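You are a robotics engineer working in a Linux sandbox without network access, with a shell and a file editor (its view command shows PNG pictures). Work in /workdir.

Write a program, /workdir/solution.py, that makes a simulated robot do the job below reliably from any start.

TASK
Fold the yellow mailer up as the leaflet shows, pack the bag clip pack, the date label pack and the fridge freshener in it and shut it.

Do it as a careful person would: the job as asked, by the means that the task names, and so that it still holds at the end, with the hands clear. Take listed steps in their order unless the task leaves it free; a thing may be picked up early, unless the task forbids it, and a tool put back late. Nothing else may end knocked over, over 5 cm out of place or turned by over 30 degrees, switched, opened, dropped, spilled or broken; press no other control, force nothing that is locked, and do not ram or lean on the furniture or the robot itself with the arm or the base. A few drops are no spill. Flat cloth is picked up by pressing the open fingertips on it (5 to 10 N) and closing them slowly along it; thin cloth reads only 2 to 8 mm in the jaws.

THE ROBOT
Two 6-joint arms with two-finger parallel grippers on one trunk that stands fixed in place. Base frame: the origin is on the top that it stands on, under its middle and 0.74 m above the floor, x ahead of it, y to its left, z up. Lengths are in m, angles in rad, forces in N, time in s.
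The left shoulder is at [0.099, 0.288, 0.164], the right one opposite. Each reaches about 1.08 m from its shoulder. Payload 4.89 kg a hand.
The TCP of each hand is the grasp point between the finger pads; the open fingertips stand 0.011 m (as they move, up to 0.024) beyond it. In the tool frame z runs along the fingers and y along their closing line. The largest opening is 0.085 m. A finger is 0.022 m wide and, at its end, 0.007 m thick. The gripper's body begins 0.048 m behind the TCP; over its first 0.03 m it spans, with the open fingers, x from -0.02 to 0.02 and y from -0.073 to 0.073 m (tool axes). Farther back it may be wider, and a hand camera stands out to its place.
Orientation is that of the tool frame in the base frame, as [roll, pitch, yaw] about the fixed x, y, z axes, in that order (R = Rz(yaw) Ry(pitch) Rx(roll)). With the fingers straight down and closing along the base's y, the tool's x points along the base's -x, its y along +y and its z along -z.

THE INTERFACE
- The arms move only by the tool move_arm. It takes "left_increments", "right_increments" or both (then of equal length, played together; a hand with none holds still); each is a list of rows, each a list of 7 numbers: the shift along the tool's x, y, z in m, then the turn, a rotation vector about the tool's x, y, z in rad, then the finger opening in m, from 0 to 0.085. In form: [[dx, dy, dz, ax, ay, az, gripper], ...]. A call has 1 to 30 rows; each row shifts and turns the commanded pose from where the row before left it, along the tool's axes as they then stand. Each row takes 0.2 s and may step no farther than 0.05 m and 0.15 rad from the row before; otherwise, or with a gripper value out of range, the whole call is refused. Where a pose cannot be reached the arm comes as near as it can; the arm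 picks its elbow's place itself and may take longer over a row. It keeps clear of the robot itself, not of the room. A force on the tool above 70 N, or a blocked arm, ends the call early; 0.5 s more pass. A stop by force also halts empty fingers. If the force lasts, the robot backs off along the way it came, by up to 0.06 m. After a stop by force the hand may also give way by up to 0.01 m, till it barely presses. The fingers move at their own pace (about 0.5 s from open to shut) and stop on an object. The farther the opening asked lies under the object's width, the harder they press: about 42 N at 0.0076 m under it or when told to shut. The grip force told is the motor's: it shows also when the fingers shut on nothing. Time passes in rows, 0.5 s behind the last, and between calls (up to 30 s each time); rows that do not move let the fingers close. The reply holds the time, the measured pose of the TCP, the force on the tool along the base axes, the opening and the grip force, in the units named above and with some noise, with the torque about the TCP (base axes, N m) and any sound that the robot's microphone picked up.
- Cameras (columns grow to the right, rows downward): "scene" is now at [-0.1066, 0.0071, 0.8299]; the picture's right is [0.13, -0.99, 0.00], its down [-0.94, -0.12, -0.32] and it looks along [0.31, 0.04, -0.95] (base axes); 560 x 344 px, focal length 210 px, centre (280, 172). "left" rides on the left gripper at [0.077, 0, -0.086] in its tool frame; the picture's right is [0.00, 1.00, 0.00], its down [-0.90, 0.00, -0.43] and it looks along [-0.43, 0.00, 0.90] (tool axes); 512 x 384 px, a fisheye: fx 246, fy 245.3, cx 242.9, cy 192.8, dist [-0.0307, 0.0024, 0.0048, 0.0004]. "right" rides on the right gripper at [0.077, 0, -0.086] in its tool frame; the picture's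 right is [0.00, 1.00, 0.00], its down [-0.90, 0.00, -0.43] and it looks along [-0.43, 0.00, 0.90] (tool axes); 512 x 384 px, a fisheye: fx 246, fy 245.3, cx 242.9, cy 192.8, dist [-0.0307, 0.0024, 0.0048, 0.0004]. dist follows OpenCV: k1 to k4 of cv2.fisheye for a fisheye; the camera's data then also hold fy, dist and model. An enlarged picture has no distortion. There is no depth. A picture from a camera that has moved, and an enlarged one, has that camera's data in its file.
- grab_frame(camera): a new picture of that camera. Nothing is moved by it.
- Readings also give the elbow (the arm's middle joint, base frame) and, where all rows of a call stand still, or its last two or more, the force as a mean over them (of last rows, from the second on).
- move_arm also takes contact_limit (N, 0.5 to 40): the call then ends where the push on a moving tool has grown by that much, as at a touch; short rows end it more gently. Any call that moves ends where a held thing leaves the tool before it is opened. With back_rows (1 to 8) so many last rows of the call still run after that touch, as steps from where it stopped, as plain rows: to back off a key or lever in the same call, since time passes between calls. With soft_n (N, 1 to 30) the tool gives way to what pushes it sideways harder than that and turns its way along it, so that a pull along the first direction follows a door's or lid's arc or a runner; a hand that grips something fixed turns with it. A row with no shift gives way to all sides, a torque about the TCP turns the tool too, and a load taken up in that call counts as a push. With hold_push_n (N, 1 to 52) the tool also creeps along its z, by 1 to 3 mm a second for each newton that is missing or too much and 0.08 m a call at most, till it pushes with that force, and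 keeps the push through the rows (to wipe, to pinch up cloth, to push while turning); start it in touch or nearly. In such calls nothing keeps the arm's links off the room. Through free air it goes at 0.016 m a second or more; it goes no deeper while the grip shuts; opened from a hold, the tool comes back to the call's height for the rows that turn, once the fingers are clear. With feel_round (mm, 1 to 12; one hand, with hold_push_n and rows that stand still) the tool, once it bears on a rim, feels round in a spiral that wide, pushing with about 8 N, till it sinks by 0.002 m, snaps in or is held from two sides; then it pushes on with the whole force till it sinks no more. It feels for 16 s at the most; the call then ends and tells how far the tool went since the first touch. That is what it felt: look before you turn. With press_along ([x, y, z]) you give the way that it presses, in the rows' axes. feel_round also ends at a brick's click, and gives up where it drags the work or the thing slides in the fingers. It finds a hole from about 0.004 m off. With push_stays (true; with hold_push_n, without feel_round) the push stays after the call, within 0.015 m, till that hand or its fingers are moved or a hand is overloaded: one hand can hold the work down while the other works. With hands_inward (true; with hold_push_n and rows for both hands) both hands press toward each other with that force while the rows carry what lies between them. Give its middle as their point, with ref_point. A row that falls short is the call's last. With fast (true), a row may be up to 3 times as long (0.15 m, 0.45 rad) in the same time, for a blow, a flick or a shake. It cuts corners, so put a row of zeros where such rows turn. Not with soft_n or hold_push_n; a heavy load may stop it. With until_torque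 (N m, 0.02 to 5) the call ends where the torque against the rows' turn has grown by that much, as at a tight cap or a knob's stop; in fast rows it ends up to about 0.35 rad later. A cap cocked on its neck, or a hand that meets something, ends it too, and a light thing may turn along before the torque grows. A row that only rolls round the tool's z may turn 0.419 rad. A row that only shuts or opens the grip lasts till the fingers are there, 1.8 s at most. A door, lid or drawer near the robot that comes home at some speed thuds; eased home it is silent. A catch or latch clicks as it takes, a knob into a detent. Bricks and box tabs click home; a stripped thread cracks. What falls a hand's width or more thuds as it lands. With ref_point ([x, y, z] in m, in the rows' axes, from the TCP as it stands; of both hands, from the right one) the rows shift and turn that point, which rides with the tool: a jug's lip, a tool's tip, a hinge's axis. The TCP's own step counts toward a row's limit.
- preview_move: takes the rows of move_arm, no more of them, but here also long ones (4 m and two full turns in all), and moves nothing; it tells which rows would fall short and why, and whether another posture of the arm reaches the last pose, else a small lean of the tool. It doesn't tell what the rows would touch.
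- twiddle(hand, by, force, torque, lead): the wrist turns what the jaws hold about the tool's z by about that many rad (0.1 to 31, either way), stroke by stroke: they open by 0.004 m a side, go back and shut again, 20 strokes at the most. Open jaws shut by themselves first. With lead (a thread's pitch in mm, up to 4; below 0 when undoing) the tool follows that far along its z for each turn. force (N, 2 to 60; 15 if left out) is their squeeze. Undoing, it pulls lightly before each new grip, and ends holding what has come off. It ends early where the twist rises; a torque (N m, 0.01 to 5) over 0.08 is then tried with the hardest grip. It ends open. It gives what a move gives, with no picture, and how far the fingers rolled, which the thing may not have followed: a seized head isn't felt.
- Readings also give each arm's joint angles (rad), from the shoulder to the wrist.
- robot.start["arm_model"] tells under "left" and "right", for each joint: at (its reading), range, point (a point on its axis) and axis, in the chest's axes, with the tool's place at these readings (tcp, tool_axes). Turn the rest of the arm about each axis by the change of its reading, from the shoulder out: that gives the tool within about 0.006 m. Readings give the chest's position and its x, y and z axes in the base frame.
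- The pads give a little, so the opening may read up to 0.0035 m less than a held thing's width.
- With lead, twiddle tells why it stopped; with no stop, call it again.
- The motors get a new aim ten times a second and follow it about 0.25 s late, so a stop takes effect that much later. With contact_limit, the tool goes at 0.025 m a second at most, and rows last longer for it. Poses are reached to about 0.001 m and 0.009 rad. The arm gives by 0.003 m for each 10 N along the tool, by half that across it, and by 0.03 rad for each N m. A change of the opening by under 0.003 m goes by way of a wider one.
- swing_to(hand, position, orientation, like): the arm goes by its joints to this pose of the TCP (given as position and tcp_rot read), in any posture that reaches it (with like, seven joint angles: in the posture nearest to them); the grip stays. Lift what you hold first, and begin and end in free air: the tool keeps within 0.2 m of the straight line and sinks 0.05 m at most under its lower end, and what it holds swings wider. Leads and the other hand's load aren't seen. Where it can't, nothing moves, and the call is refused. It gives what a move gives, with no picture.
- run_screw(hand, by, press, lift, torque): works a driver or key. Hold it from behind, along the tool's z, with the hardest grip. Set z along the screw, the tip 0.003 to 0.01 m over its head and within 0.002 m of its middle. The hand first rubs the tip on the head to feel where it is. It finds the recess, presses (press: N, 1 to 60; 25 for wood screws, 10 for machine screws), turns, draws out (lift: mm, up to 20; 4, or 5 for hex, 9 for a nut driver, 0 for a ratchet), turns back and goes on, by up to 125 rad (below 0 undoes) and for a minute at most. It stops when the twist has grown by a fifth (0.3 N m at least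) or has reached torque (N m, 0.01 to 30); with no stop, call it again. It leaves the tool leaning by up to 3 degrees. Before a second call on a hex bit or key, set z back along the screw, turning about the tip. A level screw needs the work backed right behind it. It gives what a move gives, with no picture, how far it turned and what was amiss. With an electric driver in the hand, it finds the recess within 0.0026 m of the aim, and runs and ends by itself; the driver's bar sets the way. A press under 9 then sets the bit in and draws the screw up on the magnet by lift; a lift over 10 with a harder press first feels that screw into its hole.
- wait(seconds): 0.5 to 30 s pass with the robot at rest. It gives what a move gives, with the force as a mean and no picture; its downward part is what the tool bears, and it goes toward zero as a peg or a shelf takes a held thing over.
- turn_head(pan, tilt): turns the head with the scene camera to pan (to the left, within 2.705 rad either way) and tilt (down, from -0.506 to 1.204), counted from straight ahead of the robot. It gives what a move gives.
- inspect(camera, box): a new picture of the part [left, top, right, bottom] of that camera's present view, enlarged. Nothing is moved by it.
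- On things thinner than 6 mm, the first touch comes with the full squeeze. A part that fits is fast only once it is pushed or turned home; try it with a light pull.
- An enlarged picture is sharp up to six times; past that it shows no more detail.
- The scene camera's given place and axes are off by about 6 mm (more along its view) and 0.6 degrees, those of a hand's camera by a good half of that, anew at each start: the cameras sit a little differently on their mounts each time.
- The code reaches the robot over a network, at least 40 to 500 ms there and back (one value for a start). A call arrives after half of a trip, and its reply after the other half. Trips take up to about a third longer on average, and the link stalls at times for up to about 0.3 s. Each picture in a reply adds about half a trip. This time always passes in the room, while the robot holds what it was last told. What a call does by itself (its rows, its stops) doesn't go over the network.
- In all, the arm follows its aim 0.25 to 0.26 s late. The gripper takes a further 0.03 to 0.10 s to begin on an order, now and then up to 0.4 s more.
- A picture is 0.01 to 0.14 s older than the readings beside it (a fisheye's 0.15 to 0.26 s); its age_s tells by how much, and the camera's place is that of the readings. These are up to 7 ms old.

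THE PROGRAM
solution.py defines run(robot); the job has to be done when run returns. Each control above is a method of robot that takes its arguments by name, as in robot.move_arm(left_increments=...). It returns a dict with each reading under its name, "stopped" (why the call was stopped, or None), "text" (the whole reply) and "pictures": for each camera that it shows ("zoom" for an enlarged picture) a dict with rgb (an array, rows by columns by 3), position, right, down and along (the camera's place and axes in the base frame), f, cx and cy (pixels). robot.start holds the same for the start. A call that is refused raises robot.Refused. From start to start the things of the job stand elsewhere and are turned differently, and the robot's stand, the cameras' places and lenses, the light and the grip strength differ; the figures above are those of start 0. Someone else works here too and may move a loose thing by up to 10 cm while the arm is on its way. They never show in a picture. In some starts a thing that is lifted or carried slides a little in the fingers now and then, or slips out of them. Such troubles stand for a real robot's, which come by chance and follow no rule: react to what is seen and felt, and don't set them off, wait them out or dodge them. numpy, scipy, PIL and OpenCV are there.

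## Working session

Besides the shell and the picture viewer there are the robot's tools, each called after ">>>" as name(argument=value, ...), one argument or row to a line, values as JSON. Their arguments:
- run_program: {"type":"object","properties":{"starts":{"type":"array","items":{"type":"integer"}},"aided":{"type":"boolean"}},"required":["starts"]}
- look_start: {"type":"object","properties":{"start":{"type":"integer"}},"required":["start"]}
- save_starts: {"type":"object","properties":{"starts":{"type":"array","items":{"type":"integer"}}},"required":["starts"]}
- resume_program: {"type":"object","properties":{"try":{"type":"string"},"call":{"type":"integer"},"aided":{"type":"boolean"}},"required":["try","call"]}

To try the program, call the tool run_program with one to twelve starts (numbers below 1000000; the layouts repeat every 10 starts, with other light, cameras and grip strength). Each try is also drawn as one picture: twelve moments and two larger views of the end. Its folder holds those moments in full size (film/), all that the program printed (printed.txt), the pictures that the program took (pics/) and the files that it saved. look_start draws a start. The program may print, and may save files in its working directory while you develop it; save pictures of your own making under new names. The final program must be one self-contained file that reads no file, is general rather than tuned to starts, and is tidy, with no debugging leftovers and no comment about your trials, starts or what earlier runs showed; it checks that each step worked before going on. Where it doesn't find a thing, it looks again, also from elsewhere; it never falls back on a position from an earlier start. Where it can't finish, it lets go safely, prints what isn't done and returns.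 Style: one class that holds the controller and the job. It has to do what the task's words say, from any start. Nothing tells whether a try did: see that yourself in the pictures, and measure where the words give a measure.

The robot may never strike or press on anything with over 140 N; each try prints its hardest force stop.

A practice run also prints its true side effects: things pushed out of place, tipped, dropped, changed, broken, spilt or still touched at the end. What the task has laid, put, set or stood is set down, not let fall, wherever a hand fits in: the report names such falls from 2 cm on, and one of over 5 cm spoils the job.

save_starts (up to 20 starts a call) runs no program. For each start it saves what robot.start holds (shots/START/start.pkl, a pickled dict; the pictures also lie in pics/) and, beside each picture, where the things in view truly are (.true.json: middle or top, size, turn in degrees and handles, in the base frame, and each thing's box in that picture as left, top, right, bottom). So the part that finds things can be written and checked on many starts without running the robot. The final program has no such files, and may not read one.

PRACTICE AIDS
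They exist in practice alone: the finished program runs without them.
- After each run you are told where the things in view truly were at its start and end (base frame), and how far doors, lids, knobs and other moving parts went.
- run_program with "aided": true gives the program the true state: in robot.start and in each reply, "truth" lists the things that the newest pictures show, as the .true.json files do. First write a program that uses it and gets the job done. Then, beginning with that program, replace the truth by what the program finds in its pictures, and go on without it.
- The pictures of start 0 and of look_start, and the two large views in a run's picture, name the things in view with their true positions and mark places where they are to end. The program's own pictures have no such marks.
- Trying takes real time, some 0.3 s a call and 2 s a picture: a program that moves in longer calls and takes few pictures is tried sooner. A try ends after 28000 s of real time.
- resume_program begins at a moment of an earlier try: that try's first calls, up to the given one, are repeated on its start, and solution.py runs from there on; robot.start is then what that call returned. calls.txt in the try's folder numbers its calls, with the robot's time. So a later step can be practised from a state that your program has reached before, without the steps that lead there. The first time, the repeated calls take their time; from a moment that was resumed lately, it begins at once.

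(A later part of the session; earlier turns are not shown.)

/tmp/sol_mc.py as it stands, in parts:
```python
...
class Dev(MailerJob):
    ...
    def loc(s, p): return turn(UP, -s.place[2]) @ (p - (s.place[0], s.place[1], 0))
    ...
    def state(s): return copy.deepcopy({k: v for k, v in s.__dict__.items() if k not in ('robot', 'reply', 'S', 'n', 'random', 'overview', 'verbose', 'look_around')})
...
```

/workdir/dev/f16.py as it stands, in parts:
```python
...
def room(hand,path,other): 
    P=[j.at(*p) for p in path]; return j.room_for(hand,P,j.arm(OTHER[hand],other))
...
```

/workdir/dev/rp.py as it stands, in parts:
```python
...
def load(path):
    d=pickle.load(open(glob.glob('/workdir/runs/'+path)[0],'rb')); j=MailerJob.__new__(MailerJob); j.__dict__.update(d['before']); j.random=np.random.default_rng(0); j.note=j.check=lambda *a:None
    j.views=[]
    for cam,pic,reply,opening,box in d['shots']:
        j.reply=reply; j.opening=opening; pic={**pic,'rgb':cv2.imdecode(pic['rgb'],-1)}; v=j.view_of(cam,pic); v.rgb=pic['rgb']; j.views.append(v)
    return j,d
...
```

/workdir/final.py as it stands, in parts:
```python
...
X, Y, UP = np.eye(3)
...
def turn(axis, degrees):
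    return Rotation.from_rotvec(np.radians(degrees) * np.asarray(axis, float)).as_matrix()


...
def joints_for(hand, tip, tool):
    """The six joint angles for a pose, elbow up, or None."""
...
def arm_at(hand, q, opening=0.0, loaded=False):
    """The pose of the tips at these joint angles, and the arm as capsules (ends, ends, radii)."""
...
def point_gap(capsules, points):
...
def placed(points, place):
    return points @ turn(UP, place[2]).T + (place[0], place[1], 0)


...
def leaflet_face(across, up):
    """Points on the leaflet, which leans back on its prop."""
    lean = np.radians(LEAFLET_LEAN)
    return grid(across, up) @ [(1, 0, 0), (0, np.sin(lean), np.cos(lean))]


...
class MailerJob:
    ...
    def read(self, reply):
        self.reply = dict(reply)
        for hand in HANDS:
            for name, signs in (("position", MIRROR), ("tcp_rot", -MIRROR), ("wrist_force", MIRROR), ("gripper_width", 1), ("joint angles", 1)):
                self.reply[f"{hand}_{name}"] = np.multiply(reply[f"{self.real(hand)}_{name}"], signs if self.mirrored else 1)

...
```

```bash
cd /workdir && for s in 85 87 83; do sed -n '/MARK 5/,$p' runs/089_start$s/log.txt | grep "SEEN\|MARK" | sed 's/.*\] \(front=[0-9]* back=[0-9]*\).*/\1/; s/#### MARK \([0-9]*\).*/[\1]/' | tr '\n' ' '; echo; done; sed -n '/MARK 10/,$p' runs/089_start87/log.txt | tail -16 | cut -c1-170; grep -h "lower_lid l" runs/089*/log.txt | grep -v "F \[ *-\?[01] *-\?[01] *-\?[01]\]" | cut -c1-150; grep -l "TRUTH closing" runs/*/log.txt | tail -3
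```

```text
[5] front=83 back=91 [6] front=89 back=90 front=84 back=91 front=85 back=91 front=85 back=92 front=85 back=90 front=85 back=89 [7] front=88 back=90 [8] [9] [10] front=89 back=90 front=89 back=86 front=89 back=85 front=89 back=84 front=88 back=92 
[5] front=83 back=90 [6] front=89 back=91 front=83 back=91 front=83 back=91 front=84 back=92 front=84 back=91 front=83 back=90 [7] front=89 back=91 [8] [9] [10] front=88 back=90 front=89 back=86 front=89 back=85 front=89 back=84 front=88 back=92 
[5] front=83 back=89 [6] front=89 back=91 front=83 back=90 front=82 back=91 front=83 back=91 front=83 back=90 front=83 back=90 [7] front=89 back=92 [8] [9] [10] front=89 back=91 front=90 back=85 front=90 back=84 front=89 back=84 front=89 back=92 
904.9 fold_flap l [  0  96 176] e [ 0.2 -0.2  1.2] F [4 0 4] w2.8/23N H[ 1 -2 22] 
906.9 fold_flap l [ -1  98 199] e [-0.5  1.1  0.5] F [3 2 5] w2.8/23N H[ 1 -2 23] 
908.8 fold_flap l [ -1  98 199] e [-1.1  0.8  1.2] F [ 0  0 -1] w50.4 H[ 1 -2 23] 
909.9 fold_flap l [ -1  68 249] e [ 0.3 -0.7 -2.4] F [0 0 1] w50.4 H[ 1 -2 23] 
  LOOK 52 locate clock 909.9 pics 3 cpu 1 share 0.78 flap~0.6
  SEEN [  0.2104   0.0016 -90.5587] front=89 back=84 lid=-12 flap=52 Rout=91 Rtop=83 Rinn=105 Rfe=90 Rbe=90 Rwin=86 Lout=90 Ltop=77 Linn=101 Lfe=89 Lbe=90 Lwin=86
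919.6 travel l [  1 122 214] e [ 0.7  0.3 -0. ] F [0 0 0] w44.5 H[ 0 -2 22] 
932.1 lower_lid l [  0 -60  67] e [-0.4  0.2  0.8] F [1 0 0] w44.0 H[ 0 -1 23] 
937.2 lower_lid l [  0 -61 167] e [ 0.  -0.3 -0. ] F [0 0 0] w44.0 H[ 1 -2 22] 
938.5 release r [108 -15  71] e [ 1.2 -1.4 -0.1] F [0 0 0] w57.1  
939.8 release r [107 -14 173] e [-0.5  1.4  1.7] F [0 1 1] w57.1  
  LOOK 53 locate clock 939.8 pics 3 cpu 1 share 0.83 lid~0.6 flap~0.4
  SEEN [  0.2106   0.0023 -90.2273] front=88 back=92 lid=88 flap=88 Rout=90 Rtop=83 Rinn=105 Rfe=90 Rbe=90 Rwin=86 Lout=90 Ltop=77 Linn=101 Lfe=89 Lbe=90 Lwin=86
945.7 travel r [402 153 377] e [ 0.4  1.5 -2.9] F [-1  0  0] w57.1  
950.2 travel l [-399  148  378] e [-0.4  0.1 -1.6] F [0 1 0] w44.0  
END 950.2
986.6 lower_lid l [  1 -60  67] e [0.9 0.4 0.3] F [0 0 2] w44.6 H[ 0 -2 24] 
986.6 lower_lid l [  1 -60  67] e [0.9 0.4 0.3] F [0 0 2] w44.6 H[ 0 -2 24] 
1002.8 lower_lid l [  0 -60  67] e [0.4 0.3 0.5] F [1 1 2] w44.4 H[ 0 -2 19] 
1002.8 lower_lid l [  0 -60  67] e [0.4 0.3 0.5] F [1 1 2] w44.4 H[ 0 -2 19] 
839.1 lower_lid l [  0 -61  68] e [-0.1 -0.1  1.3] F [-1 -1  2] w43.5 H[ 0 -1 21] 
839.1 lower_lid l [  0 -61  68] e [-0.1 -0.1  1.3] F [-1 -1  2] w43.5 H[ 0 -1 21] 
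995.6 lower_lid l [  0 -61  68] e [ 0.1 -0.9  1.6] F [1 2 1] w44.7 H[ 2 -1 20] 
1004.5 lower_lid l [  0 -60  67] e [-0.4  0.4  0.5] F [0 1 2] w44.0 H[ 2  1 22] 
887.6 lower_lid l [ -1 -60  67] e [-1.1  0.4  0.5] F [-1  2  1] w44.8 H[ 0 -3 20] 
887.6 lower_lid l [ -1 -60  67] e [-1.1  0.4  0.5] F [-1  2  1] w44.8 H[ 0 -3 20] 
runs/078_start46/log.txt
runs/078_start47/log.txt
runs/078_start48/log.txt
```

```bash
cd /workdir && cat > /tmp/q6.py <<'E'
exec(open('/workdir/dev/rp.py').read())
TR={5:(.427,-.448,-101),6:(.469,-.49,-102),7:(.343,-.623,-104),8:(.444,-.553,-101)}
LEAF={5:(.334,-.43,259),6:(.373,-.478,258),7:(.253,-.595,256),8:(.35,-.548,259.5)}
def states(run):
    f=open(run+'/state.pkl','rb')
    try:
        while True: yield pickle.load(f)
    except EOFError: pass
for run in sorted(glob.glob('/workdir/runs/08[2469]_start?[5678]')):
    S=list(states(run)); L=int(run[-1]); room=S[-1][1]['room']
    face=leaflet_face(np.linspace(-0.215,0.215,12),np.linspace(0.005,0.31,8)); loc=np.concatenate([face, face[::2] * (1, -0.25, 1) + (0, 0.195, 0)])
    d=room[88]-room[0]; ang=np.degrees(np.arctan2(d[1],d[0])); org=room[0]-turn(UP,ang)@loc[0]
    mid=placed(np.array([0,.0955,0]),(*org[:2],ang))
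    out='%s est %s %.1f err %s'%(run[-11:],org[:2],ang%360,np.round((mid[:2]-TR[L][:2])*1000))
    face=leaflet_face(np.linspace(-0.215,0.215,44),np.linspace(0.005,0.31,30)); P=placed(np.concatenate([face, face[::2] * (1, -0.25, 1) + (0, 0.195, 0)])-(0,.0955,0),TR[L])
    w=[]
    for t,s in S:
        q=joints_for('right',*s['aim']['right'])
        if q is None: continue
        a=arm_at('right',q,s['opening']['right'])[2]
        g=[point_gap(tuple(x[i:i+1] for x in a),P) for i in range(13)] if point_gap(a,P)<.02 else [1]
        w.append((round(min(g)*1000),t,int(np.argmin(g))))
    print(out,sorted(set(w))[:4])
E
python3 /tmp/q6.py; awk '$1+0>50 && $1+0<100' runs/089_start86/log.txt | cut -c1-110
```

```text
082_start55 est [ 0.334 -0.427] 259.4 err [1. 3.] [(1000, 0.0, 0), (1000, 2.8, 0), (1000, 10.9, 0), (1000, 14.8, 0)]
082_start56 est [ 0.378 -0.461] 257.5 err [2. 8.] [(1000, 0.0, 0), (1000, 2.7, 0), (1000, 12.1, 0), (1000, 15.0, 0)]
082_start57 est [ 0.251 -0.605] 256.9 err [ 1. -4.] [(10, 0.0, 10), (1000, 3.1, 0), (1000, 13.7, 0), (1000, 16.5, 0)]
082_start58 est [ 0.352 -0.528] 258.8 err [2. 6.] [(18, 0.0, 11), (1000, 2.9, 0), (1000, 14.0, 0), (1000, 16.7, 0)]
084_start65 est [ 0.336 -0.428] 258.2 err [ 2. -0.] [(1000, 0.0, 0), (1000, 3.0, 0), (1000, 12.4, 0), (1000, 16.4, 0)]
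084_start66 est [ 0.381 -0.47 ] 256.3 err [ 5. -2.] [(1000, 0.0, 0), (1000, 3.0, 0), (1000, 13.4, 0), (1000, 15.8, 0)]
084_start67 est [ 0.241 -0.6  ] 257.5 err [-9.  2.] [(1000, 0.0, 0), (1000, 3.7, 0), (1000, 13.1, 0), (1000, 14.5, 0)]
084_start68 est [ 0.349 -0.551] 258.7 err [ -1. -17.] [(1000, 0.0, 0), (1000, 3.3, 0), (1000, 14.6, 0), (1000, 16.9, 0)]
086_start75 est [ 0.327 -0.433] 257.5 err [-7. -6.] [(1000, 0.0, 0), (1000, 2.6, 0), (1000, 11.7, 0), (1000, 15.6, 0)]
086_start76 est [ 0.366 -0.463] 258.1 err [-10.   7.] [(1000, 0.0, 0), (1000, 2.5, 0), (1000, 11.2, 0), (1000, 13.8, 0)]
086_start77 est [ 0.254 -0.602] 257.0 err [ 4. -0.] [(13, 0.0, 11), (1000, 2.8, 0), (1000, 12.3, 0), (1000, 14.0, 0)]
086_start78 est [ 0.354 -0.546] 259.4 err [  4. -10.] [(1000, 0.0, 0), (1000, 2.5, 0), (1000, 10.7, 0), (1000, 13.3, 0)]
089_start85 est [ 0.336 -0.427] 258.7 err [2. 2.] [(1000, 0.0, 0), (1000, 2.8, 0), (1000, 11.0, 0), (1000, 14.7, 0)]
089_start86 est [ 0.378 -0.474] 258.8 err [ 2. -3.] [(6, 0.0, 10), (1000, 2.5, 0), (1000, 11.3, 0), (1000, 14.2, 0)]
089_start87 est [ 0.245 -0.611] 256.3 err [ -6. -11.] [(1000, 0.0, 0), (1000, 2.9, 0), (1000, 12.1, 0), (1000, 14.5, 0)]
089_start88 est [ 0.354 -0.531] 259.4 err [4. 4.] [(1000, 0.0, 0), (1000, 2.8, 0), (1000, 13.0, 0), (1000, 15.5, 0)]
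50.1 set_down l [-524   36    7] e [0.8 0.3 8.7] F [0 1 1] w49.2/20N  10 (left hand): the force on the tool ch
51.1 set_down l [-525   36    7] e [-0.8 -0.3 -0.1] F [-1  0  1] w72.3  
52.4 set_down l [-524   36   56] e [ 0.9  0.4 -0.6] F [ 0  1 -1] w72.3  
61.0 travel l [-499  -22  381] e [-0.9  0.1  1.1] F [1 0 0] w72.3  
65.3 travel r [217 180  60] e [-0.1 -1.4  0.2] F [ 0 -1  0] w0.0  
67.5 press r [212 173  18] e [0.1 1.2 0.7] F [1 0 1] w0.0  
68.3 bear_down r [212 173  18] e [-0.   0.   2.4] F [ 1 -2 11] w0.0  
70.9 drag_pack r [128 226  18] e [1.4 0.2 2.4] F [ 5 -2 15] w0.0  
71.8 release r [129 226  19] e [ 0.9  0.1 -1. ] F [ 0 -1  0] w0.0  
72.8 release r [129 225  70] e [-0.  -1.6  0.8] F [0 0 0] w0.0  
76.6 travel r [129 225  60] e [-0.9  1.4 -1.2] F [0 1 0] w67.4  
78.3 take r [128 224  26] e [-0.9 -1.2  0.8] F [ 0  1 -1] w67.4  
79.9 take r [130 226   1] e [ 0.2  0.8 -0.1] F [0 0 0] w67.4  
81.7 take r [130 226   1] e [0.1 0.1 0.4] F [ 0 -1  1] w45.3/21N  
83.1 take r [130 226  45] e [-0.   0.1 -1.6] F [ 0  0 -1] w45.3/21N  
87.3 travel r [-66 395  47] e [0.3 1.2 0.9] F [0 0 0] w45.3/21N  
88.6 set_down r [-66 392  21] e [ 0.3 -2.  -1.6] F [-1  0 -1] w45.3/22N  
91.1 set_down r [-67 395   1] e [-1.   0.8  7.8] F [0 0 1] w45.3/22N  10 (right hand): the force on the tool c
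92.2 set_down r [-67 395   1] e [0. 0. 0.] F [0 0 0] w67.3  
93.4 set_down r [-67 394  51] e [ 0.3 -0.4  0.1] F [0 1 0] w67.3  
98.3 travel r [139   0  42] e [-0.5  0.4  2. ] F [1 0 0] w0.0  
```

```bash
cd /workdir && cmp solution.py final_091.py && echo same && wc -l solution.py && ls src dev && cat src/50_lid.py
```

```text
same
2160 solution.py
dev:
__pycache__
a.py
ana1.py
base.py
cam.py
cn.sh
dbg.py
dr.sh
dry.py
e1.py
ed.py
ends.py
ev.py
f10.py
f11.py
f12.py
f13.py
f14.py
f15.py
f16.py
f17.py
f18.py
f19.py
f20.py
f21.py
f22.py
f23.py
f24.py
f25.py
f26.py
f27.py
f28.py
f29.py
f3.py
f30.py
f31.py
f4.py
f5.py
f6.py
f7.py
f8.py
f9.py
feas.py
feas2.py
fin.sh
kin.py
last.sh
layouts.pkl
lg.sh
lib.py
mc.py
mc.sh
mk.sh
mont.py
probe_pts.pkl
room.py
rp.py
sq.sh
su.sh
t0.py
t1.py
tab.py
tr.py
v0.py
v1.py
v2.py
v3.py
w1.py

src:
00_head.py
05_paths.py
07_sight.py
10_motion.py
15_look.py
20_packs.py
30_fold.py
40_sides.py
50_lid.py
60_job.py

    # ---- Packing ----

    def bring_to_middle(self):
        self.bring_to(FOR_LID - (np.clip(0.615 - self.walls[1], 0, 0.04), 0, 0), 0.02)

    def in_mailer(self, hand, name, top):
        """Whether the camera of a hand above the mailer shows this pack in it."""
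        inside = placed(grid(np.linspace(-0.085, 0.085, 35), np.linspace(-0.05, 0.05, 21), [top]), self.place)
        return (kinds_at(self.view(hand), inside) == PACK_COLOURS[name]).mean() > 0.02

    def pack_in(self, name):
        """Lay a pack in the middle of the box, on those that lie there."""
        self.bring_to_middle()
        height = CARD + sum(PACKS[other][2] for other in self.packed)
        if name not in self.packs:
            self.find_packs()
        if not self.grasps(name, self.packs[name]):
            self.put_aside(pack_points(name, self.packs[name]))
        options = self.grasps(name, self.packs[name])
        self.expect(options, f"no hand gets round the {name}")
        hand, style = options[0]
        if not self.take(hand, name, style):
            self.find_packs()
            raise Failed(f"the {name} was not taken up")

        def pose_in_box():
            middle = self.at(0.005 * Y, np.eye(3))[0]
            turns = (-90 * style[0],) if PACKS[name][0] < 0.09 else (0, 180)
            return max((self.grasp_pose(name, (*middle[:2], self.place[2] + angle), style, height) for angle in turns),
                       key=lambda pose: self.room_at(hand, [pose])[0])

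        for _ in range(3):
            pose, before = pose_in_box(), self.place
            self.make_way(hand, self.room_at(hand, [pose, self.backed(pose, 0.1)])[1])
            self.expect(self.carry(hand, name, pose[0] + (0.10 - height) * UP, pose[1]), f"the {name} has slipped out")
            found = self.fit_place(self.mailer_views())
            self.place = found.place if found.share > 0.45 else before
            if np.abs((self.place - before) / (0.006, 0.006, 4)).max() < 1:
                break
        laid = self.set_down(hand, name, pose, 0.012, 0.11 - height)
        self.expect(laid or self.in_mailer(hand, name, height + PACKS[name][2]), f"the {name} is not in the mailer")
        self.packed.append(name)

    # ---- Shutting ----

    def hold_rim(self, side, lean=20):
        tool = leaning(side * X, lean, side * X)
        return self.at(np.array([side * 0.1075, -0.014, 0.075]) + tips_short(0.05) * tool[:, 2], tool, 0.05)

    def fold_wing(self, side):
        hand = HANDS[side > 0]
        path = [self.at(*pose) for pose in wing_path(side, self.creases, 165)]
        self.hold_and_approach(OTHER[hand], self.hold_rim(-side), self.backed(path[0], 0.05))
        self.loose = ("lid", ("wing", side))
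        self.go(hand, *path, path[-1], step=0.014)
        self.check("wing", hand)
        self.go(hand, *path[-3:11:-2], self.backed(path[12], 0.06), step=0.02)
        self.creases["wing", side] = 90
        self.locate()
        self.expect(self.creases["wing", side] > 83, "a wing of the lid does not stay in")

    def fold_flap(self):
        path = [self.at(*pose) for pose in flap_path(self.creases, X)]
        self.hold_and_approach("right", self.hold_rim(1), self.backed((*path[0][:2], 0.06), 0.06), 18)
        self.loose = ("flap",)
        self.go("left", (*path[0][:2], 0.06), (*path[0][:2], 0.04), step=0.02)
        self.squeeze("left", CARD)
        self.go("left", *path[1:], path[-1], step=0.01)
        self.check("flap", "left")
        self.go("left", *path[-2:7:-1])
        self.go("left", self.shifted("left", 0, 0.05))
        self.go("left", self.backed(self.shifted("left", 0), 0.06))
        self.creases["flap"] = 52
        self.locate()
        self.expect(self.creases["flap"] > 40, "the tuck flap does not stay bent")

    def lower_lid(self):
        path = [self.at(*pose) for pose in closing_path(self.creases, -X)]
        self.hold_and_approach("right", self.hold_rim(1), self.backed(path[0], 0.04), 18)
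        self.loose = ("lid", "flap")
        self.go("left", *path, path[-1], step=0.01)
        self.check("closing", "left")
        self.go("left", self.shifted("left", 0.02 * UP), self.shifted("left", 0.10 * UP), step=0.005)
        self.release("right", 0.1)
        self.creases.update(back=90, lid=90, flap=88)
        self.locate()

    def press_lid(self):
        """Push a lid home that has come up a little, with its flap still inside."""
        tool, rises = leaning(-X, 10, -X), np.linspace(lid_rise(self.creases) + 12, -2, 20)
        path = [self.on_top(outer_face(with_rise(self.creases, rise), "lid", 0, FLAP - 0.02)[0], tool) for rise in rises]
        self.make_way("left")
        self.travel("left", self.backed(path[0], 0.04))
        self.loose = ("lid", "flap")
        self.go("left", *path, path[-1], step=0.01)
        self.go("left", self.shifted("left", 0.02 * UP), self.shifted("left", 0.10 * UP), step=0.005)
        self.creases.update(back=90, lid=90, flap=88)
        self.locate()

    def open_lid(self):
        """Push a half shut lid open again by the edge of its flap."""
        tool, start, path = leaning(Y, 5, -X), lid_rise(self.creases), []
        for rise in np.linspace(start, 135, 18):
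            shape = with_rise({**self.creases, "flap": np.interp(rise, (start, 135), (self.creases["flap"], 100))}, rise)
            path.append(self.at(outer_face(shape, "flap", 0, FLAP_END)[0] - 0.014 * Y + 0.022 * tool[:, 2], tool))
        first = (path[0][0] - 0.01 * turn(UP, self.place[2]) @ Y, *path[0][1:])
        self.hold_and_approach("right", self.hold_rim(1), self.backed(first, 0.06))
        self.loose = ("lid", "flap")
        self.go("left", first, *path, path[-1], step=0.015)
        self.check("opened", "left")
        self.go("left", *path[-2:3:-1], self.backed(path[4], 0.09))
        self.creases.update(back=85, lid=5, flap=58)
        self.locate(trust=0.02)
        self.expect(lid_rise(self.creases) > 75, "the lid does not stay open")

    def shut(self):
        """Wings and tuck flap bent, then the lid lowered with them inside."""
        def tucked():
            return lid_rise(self.creases) < 30 and self.creases["flap"] > 75

        self.locate()
        if not tucked():
            if lid_rise(self.creases) < 75:
                self.open_lid()
            self.bring_to_middle()
            for side in (1, -1):
                if self.creases["wing", side] < 83:
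                    self.fold_wing(side)
            if self.creases["flap"] < 40:
                self.fold_flap()
            self.lower_lid()
        if tucked() and lid_rise(self.creases) > 9:
            self.press_lid()
        self.expect(tucked() and lid_rise(self.creases) < 11, "the lid does not stay shut")
```

```bash
cd /workdir && cat src/60_job.py && cat src/05_paths.py && cat dev/t1.py && cat dev/mk.sh dev/fin.sh
```

```text
    # ---- The job ----

    def lay_out(self):
        self.slide_blank()
        self.calibrate()

    def withdraw(self):
        """Let go of everything and take both hands clear, one after the other if they are in each other's way."""
        self.draw_back()
        for hand in ("right", "left", "right"):
            with suppress(NoWay):
                self.make_way(OTHER[hand])

    def persist(self, stage, *arguments):
        """Do a stage; where a step of it goes wrong, draw back, look again and go on from what is seen."""
        reason = None
        for tries in range(8):
            try:
                if isinstance(reason, NoWay) or tries in (3, 6):
                    self.withdraw()
                if tries:
                    self.draw_back()
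                    if stage != self.survey:
                        self.locate(trust=0.01)
                return stage(*arguments)
            except (Failed, self.robot.Refused, ValueError) as trouble:
                reason = trouble
                self.note("RETRY", trouble)
        raise Failed(reason)

    def run(self):
        stages = [("finding the things", self.survey), ("laying the blank out", self.lay_out),
                  ("the front wall", self.front_wall), ("the back wall", self.back_wall),
                  ("the first side wall", self.side_wall, 1), ("bending the lid back", self.bend_lid_back),
                  ("the second side wall", self.side_wall, -1),
                  *[(f"packing the {name}", self.pack_in, name) for name in PACKS], ("shutting the lid", self.shut)]
        try:
            while stages:
                self.persist(*stages[0][1:])
                stages.pop(0)
            print("The mailer is folded, packed and shut.")
        except Failed as trouble:
            print(f"Not done: {', '.join(stage[0] for stage in stages)} ({trouble}).")
        for _ in range(3):
            with suppress(Failed, self.robot.Refused):
                return self.withdraw()
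        print("Not done: taking the hands clear.")


def on_panel(hinge, out, angle, radius, tool):
    """The tips touching the underside of a panel that has been raised by angle from the way out."""
    a = np.radians(angle)
    along, under = np.cos(a) * out + np.sin(a) * UP, np.sin(a) * out - np.cos(a) * UP
    return tip_on(hinge + CARD / 2 * (UP + under) + radius * along, under, tool)


def on_wall(hinge, out, angle, tool):
    """The tips pushing a wall over. They slide toward its crease, so that their friction keeps the blank from moving."""
    a = np.radians(angle)
    along, under = np.cos(a) * out + np.sin(a) * UP, np.sin(a) * out - np.cos(a) * UP
    radius = np.interp(angle, (65, 124, 160), (0.063, 0.056, 0.048))
    return hinge + CARD / 2 * (UP + under) + radius * along + PAD[0] * abs(under @ tool[:, 0]) * under


def on_edge(hinge, out, angle, length, tool, overlap=0.0):
    """The side of the fingers against the free edge of a panel, with the tips reaching past it by overlap."""
    a = np.radians(angle)
    along, under = np.cos(a) * out + np.sin(a) * UP, np.sin(a) * out - np.cos(a) * UP
    across = unit(out - tool[:, 2] * (out @ tool[:, 2]))
    width = sum(half * abs(across @ tool[:, i]) for i, half in enumerate(PAD))
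    return hinge + CARD / 2 * (UP + under) + length * along + width * across + overlap * tool[:, 2]


def pad_at(point, out, tool, opening):
    """The open hand with the end of its outer finger's pad at a point."""
    across = np.sign(tool[:, 1] @ out) * tool[:, 1]
    return point - opening / 2 * across + tips_short(opening) * tool[:, 2], tool, opening


def pad_on_edge(hinge, out, angle, length, tool, opening=SCOOP_OPENING, overlap=0.0):
    """The open hand with the pad of its outer finger against the free edge of a panel."""
    a = np.radians(angle)
    along, under = np.cos(a) * out + np.sin(a) * UP, np.sin(a) * out - np.cos(a) * UP
    return pad_at(hinge + CARD / 2 * (UP + under) + length * along + overlap * tool[:, 2], out, tool, opening)


def roll_path(side, start):
    """The open hand stands a side wall up with its inner finger and rolls the inner wall over, up to the ears."""
    out, path = side * X, []
    tool = leaning(out, 15, -Y)
    for angle in np.append(np.arange(start, 85, 10), 90):
        a = np.radians(angle)
        touch = HALF_X * out + 0.122 * (np.cos(a) * out + np.sin(a) * UP) + 0.013 * out
        path.append(pad_at(touch, -out, tool, 0.065))
    for angle in np.arange(15, 121, 15):
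        a, lean = np.radians(angle), np.interp(angle, (100, 150), (15, 0))
        crease = HALF_X * out + (WALL + CARD / 2) * UP + (INNER - WALL_TOP) * (np.cos(a / 2) * UP - np.sin(a / 2) * out)
        face = np.cos(a) * out + np.sin(a) * UP
        touch = crease + 0.045 * (np.cos(a) * UP - np.sin(a) * out) + CARD / 2 * face
        touch += out * np.interp(angle, (15, 60, 90, 105), (0.012, 0.0075, 0.004, 0))
        apart = (HALF_X + 0.003 - touch @ out) / np.cos(np.radians(lean)) if angle > 90 else 0.065
        path.append(pad_at(touch, -out, turn(X, 18 * angle / 120) @ leaning(out, lean, -Y), apart))
    return path


def reroll_path(side, start):
    """The outer finger stands a rolled side wall that has sprung back up again; only then the inner one bears on it."""
    out, path = side * X, []
    tool = turn(X, 12) @ leaning(out, 24, -Y)
    for angle in np.linspace(start, 90, 10):
        a = np.radians(angle)
        apart = CARD / 2 + 0.014 * np.sin(np.radians(max(0, 66 - angle)))
        touch = (HALF_X + 0.061 * np.cos(a) + apart * np.sin(a)) * out + (0.061 * np.sin(a) - apart * np.cos(a)) * UP
        path.append(pad_at(touch, out, tool, np.interp(angle, (68, 90), (0.085, 0.058))))
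    return path + roll_path(side, 80)[-2:]


def ear_path(side, end, wall_angle, top):
    """Round an ear of the front (end -1) or back (end 1) wall, pushing it low down and near its tip."""
    path, height, tilt = [], 0.021, np.radians(wall_angle)
    for angle in np.linspace(-25, top, 25):
        a = np.radians(angle)
        along, normal = np.array([side * np.cos(a), -end * np.sin(a), 0]), np.array([side * np.sin(a), end * np.cos(a), 0])
        swing = np.interp(angle, (-25, 30, 125), (-3, 8, -35)) if end > 0 else np.clip(angle - 110, -10, 5)
        toward = heading(swing) * (side, 1, 1)
        tool = leaning(toward, 46, toward) if end > 0 else leaning(toward, 35, heading(swing - np.interp(angle, (-10, 80), (0, 90))) * (side, 1, 1))
        point = np.array([side * EAR, end * (HALF_Y + height / np.tan(tilt)), 0]) + 0.037 * along + CARD / 2 * normal
        tip = tip_on(point, normal, tool)
        path.append((np.array([tip[0], tip[1], 0.015]), tool))
    return [(path[0][0] + 0.028 * end * Y, path[0][1])] + path


def outer_face(creases, panel, x, y):
    """A point of the flat blank on the outer face of a panel, that face's normal, and where the blank's y now points."""
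    rotation, shift = panel_frames((0, 0, 0), creases)[panel]
    return rotation @ (x, y, -CARD / 2) + shift, -rotation[:, 2], rotation[:, 1]


def lid_rise(creases):
    return 180 - creases["back"] - creases["lid"]


def with_rise(creases, rise):
    return {**creases, "lid": 180 - creases["back"] - rise}


def wing_path(side, creases, top):
    """Round a wing of the standing lid till it lies nearly on the lid. The tips push it low down, so that the lid gives little."""
    path, behind = [], outer_face(creases, "lid", 0, LID)[1]
    for angle in np.linspace(-22, top, 26):
        radius, gives = np.interp(angle, (30, 100), (0.051, 0.044)), np.interp(angle, (0, 20, 50, 80, 110, 170), (0, 0.01, 0.016, 0.01, 0, -0.01))
        point, normal, along = outer_face({**creases, ("wing", side): angle}, ("wing", side), side * (WING + radius), LID + 0.042)
        tool = axes(-along - np.interp(angle, (0, 60), (0.4, 0.55)) * normal, -Y)
        path.append((tip_on(point - gives * behind, normal, tool), tool))
    return path


def flap_path(creases, camera):
    """The tuck flap between the fingers, turned forward about its crease while the lid leans back."""
    path = []
    for angle in np.linspace(0, 105, 16):
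        point, normal, along = outer_face({**creases, "flap": angle, "lid": creases["lid"] - 0.15 * angle}, "flap", 0, FLAP + 0.03)
        path.append((point - CARD / 2 * normal, axes(-along, camera)))
    return path


def closing_path(creases, camera):
    """The front finger of the open hand brings the lid down by its flap and tucks that in; the rear one presses it home.

    The rear tip keeps sliding toward the flap: a drag the other way would curl it.
    """
    path, opening, start = [], 0.044, lid_rise(creases)
    for rise in [*np.arange(start, 58, -3), *range(56, -3, -2)]:
        shape = with_rise({**creases, "back": np.interp(rise, (70, 105), (90, creases["back"])),
                           "flap": np.interp(rise, (56, min(start, 85)), (119, creases["flap"] + 8))}, rise)
        tool = leaning(Y, np.interp(rise, (0, 24, 32, 56, 110), (-12, -19, -19, -8, 40)), camera)
        if rise > 56:
            point, out = outer_face(shape, "flap", 0, FLAP + np.interp(rise, (56, 85), (0.041, 0.025)))[0], -Y
        else:
            point, out = outer_face(shape, "lid", 0, LID + np.interp(rise, (-2, 14, 28, 56), (0.096, 0.088, 0.07, 0.066)))[0], Y
        path.append(pad_at(point, out, tool, opening))
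    return path


GUARD, CHECKS, UNTIL = False, True, 99
def main(j):
    j.run(); log("END", j.reply["clock"])
cd /workdir && cat src/*.py dev/dbg.py dev/t1.py > solution.py && python3 -c "import ast;ast.parse(open('solution.py').read())"
cd /workdir && (cat src/*.py | grep -v '^ *self\.check(' | grep -v '^ *self\.note('; printf '\n\ndef run(robot):\n    MailerJob(robot).run()\n') > final.py && python3 -c "import ast;ast.parse(open('final.py').read())"
```

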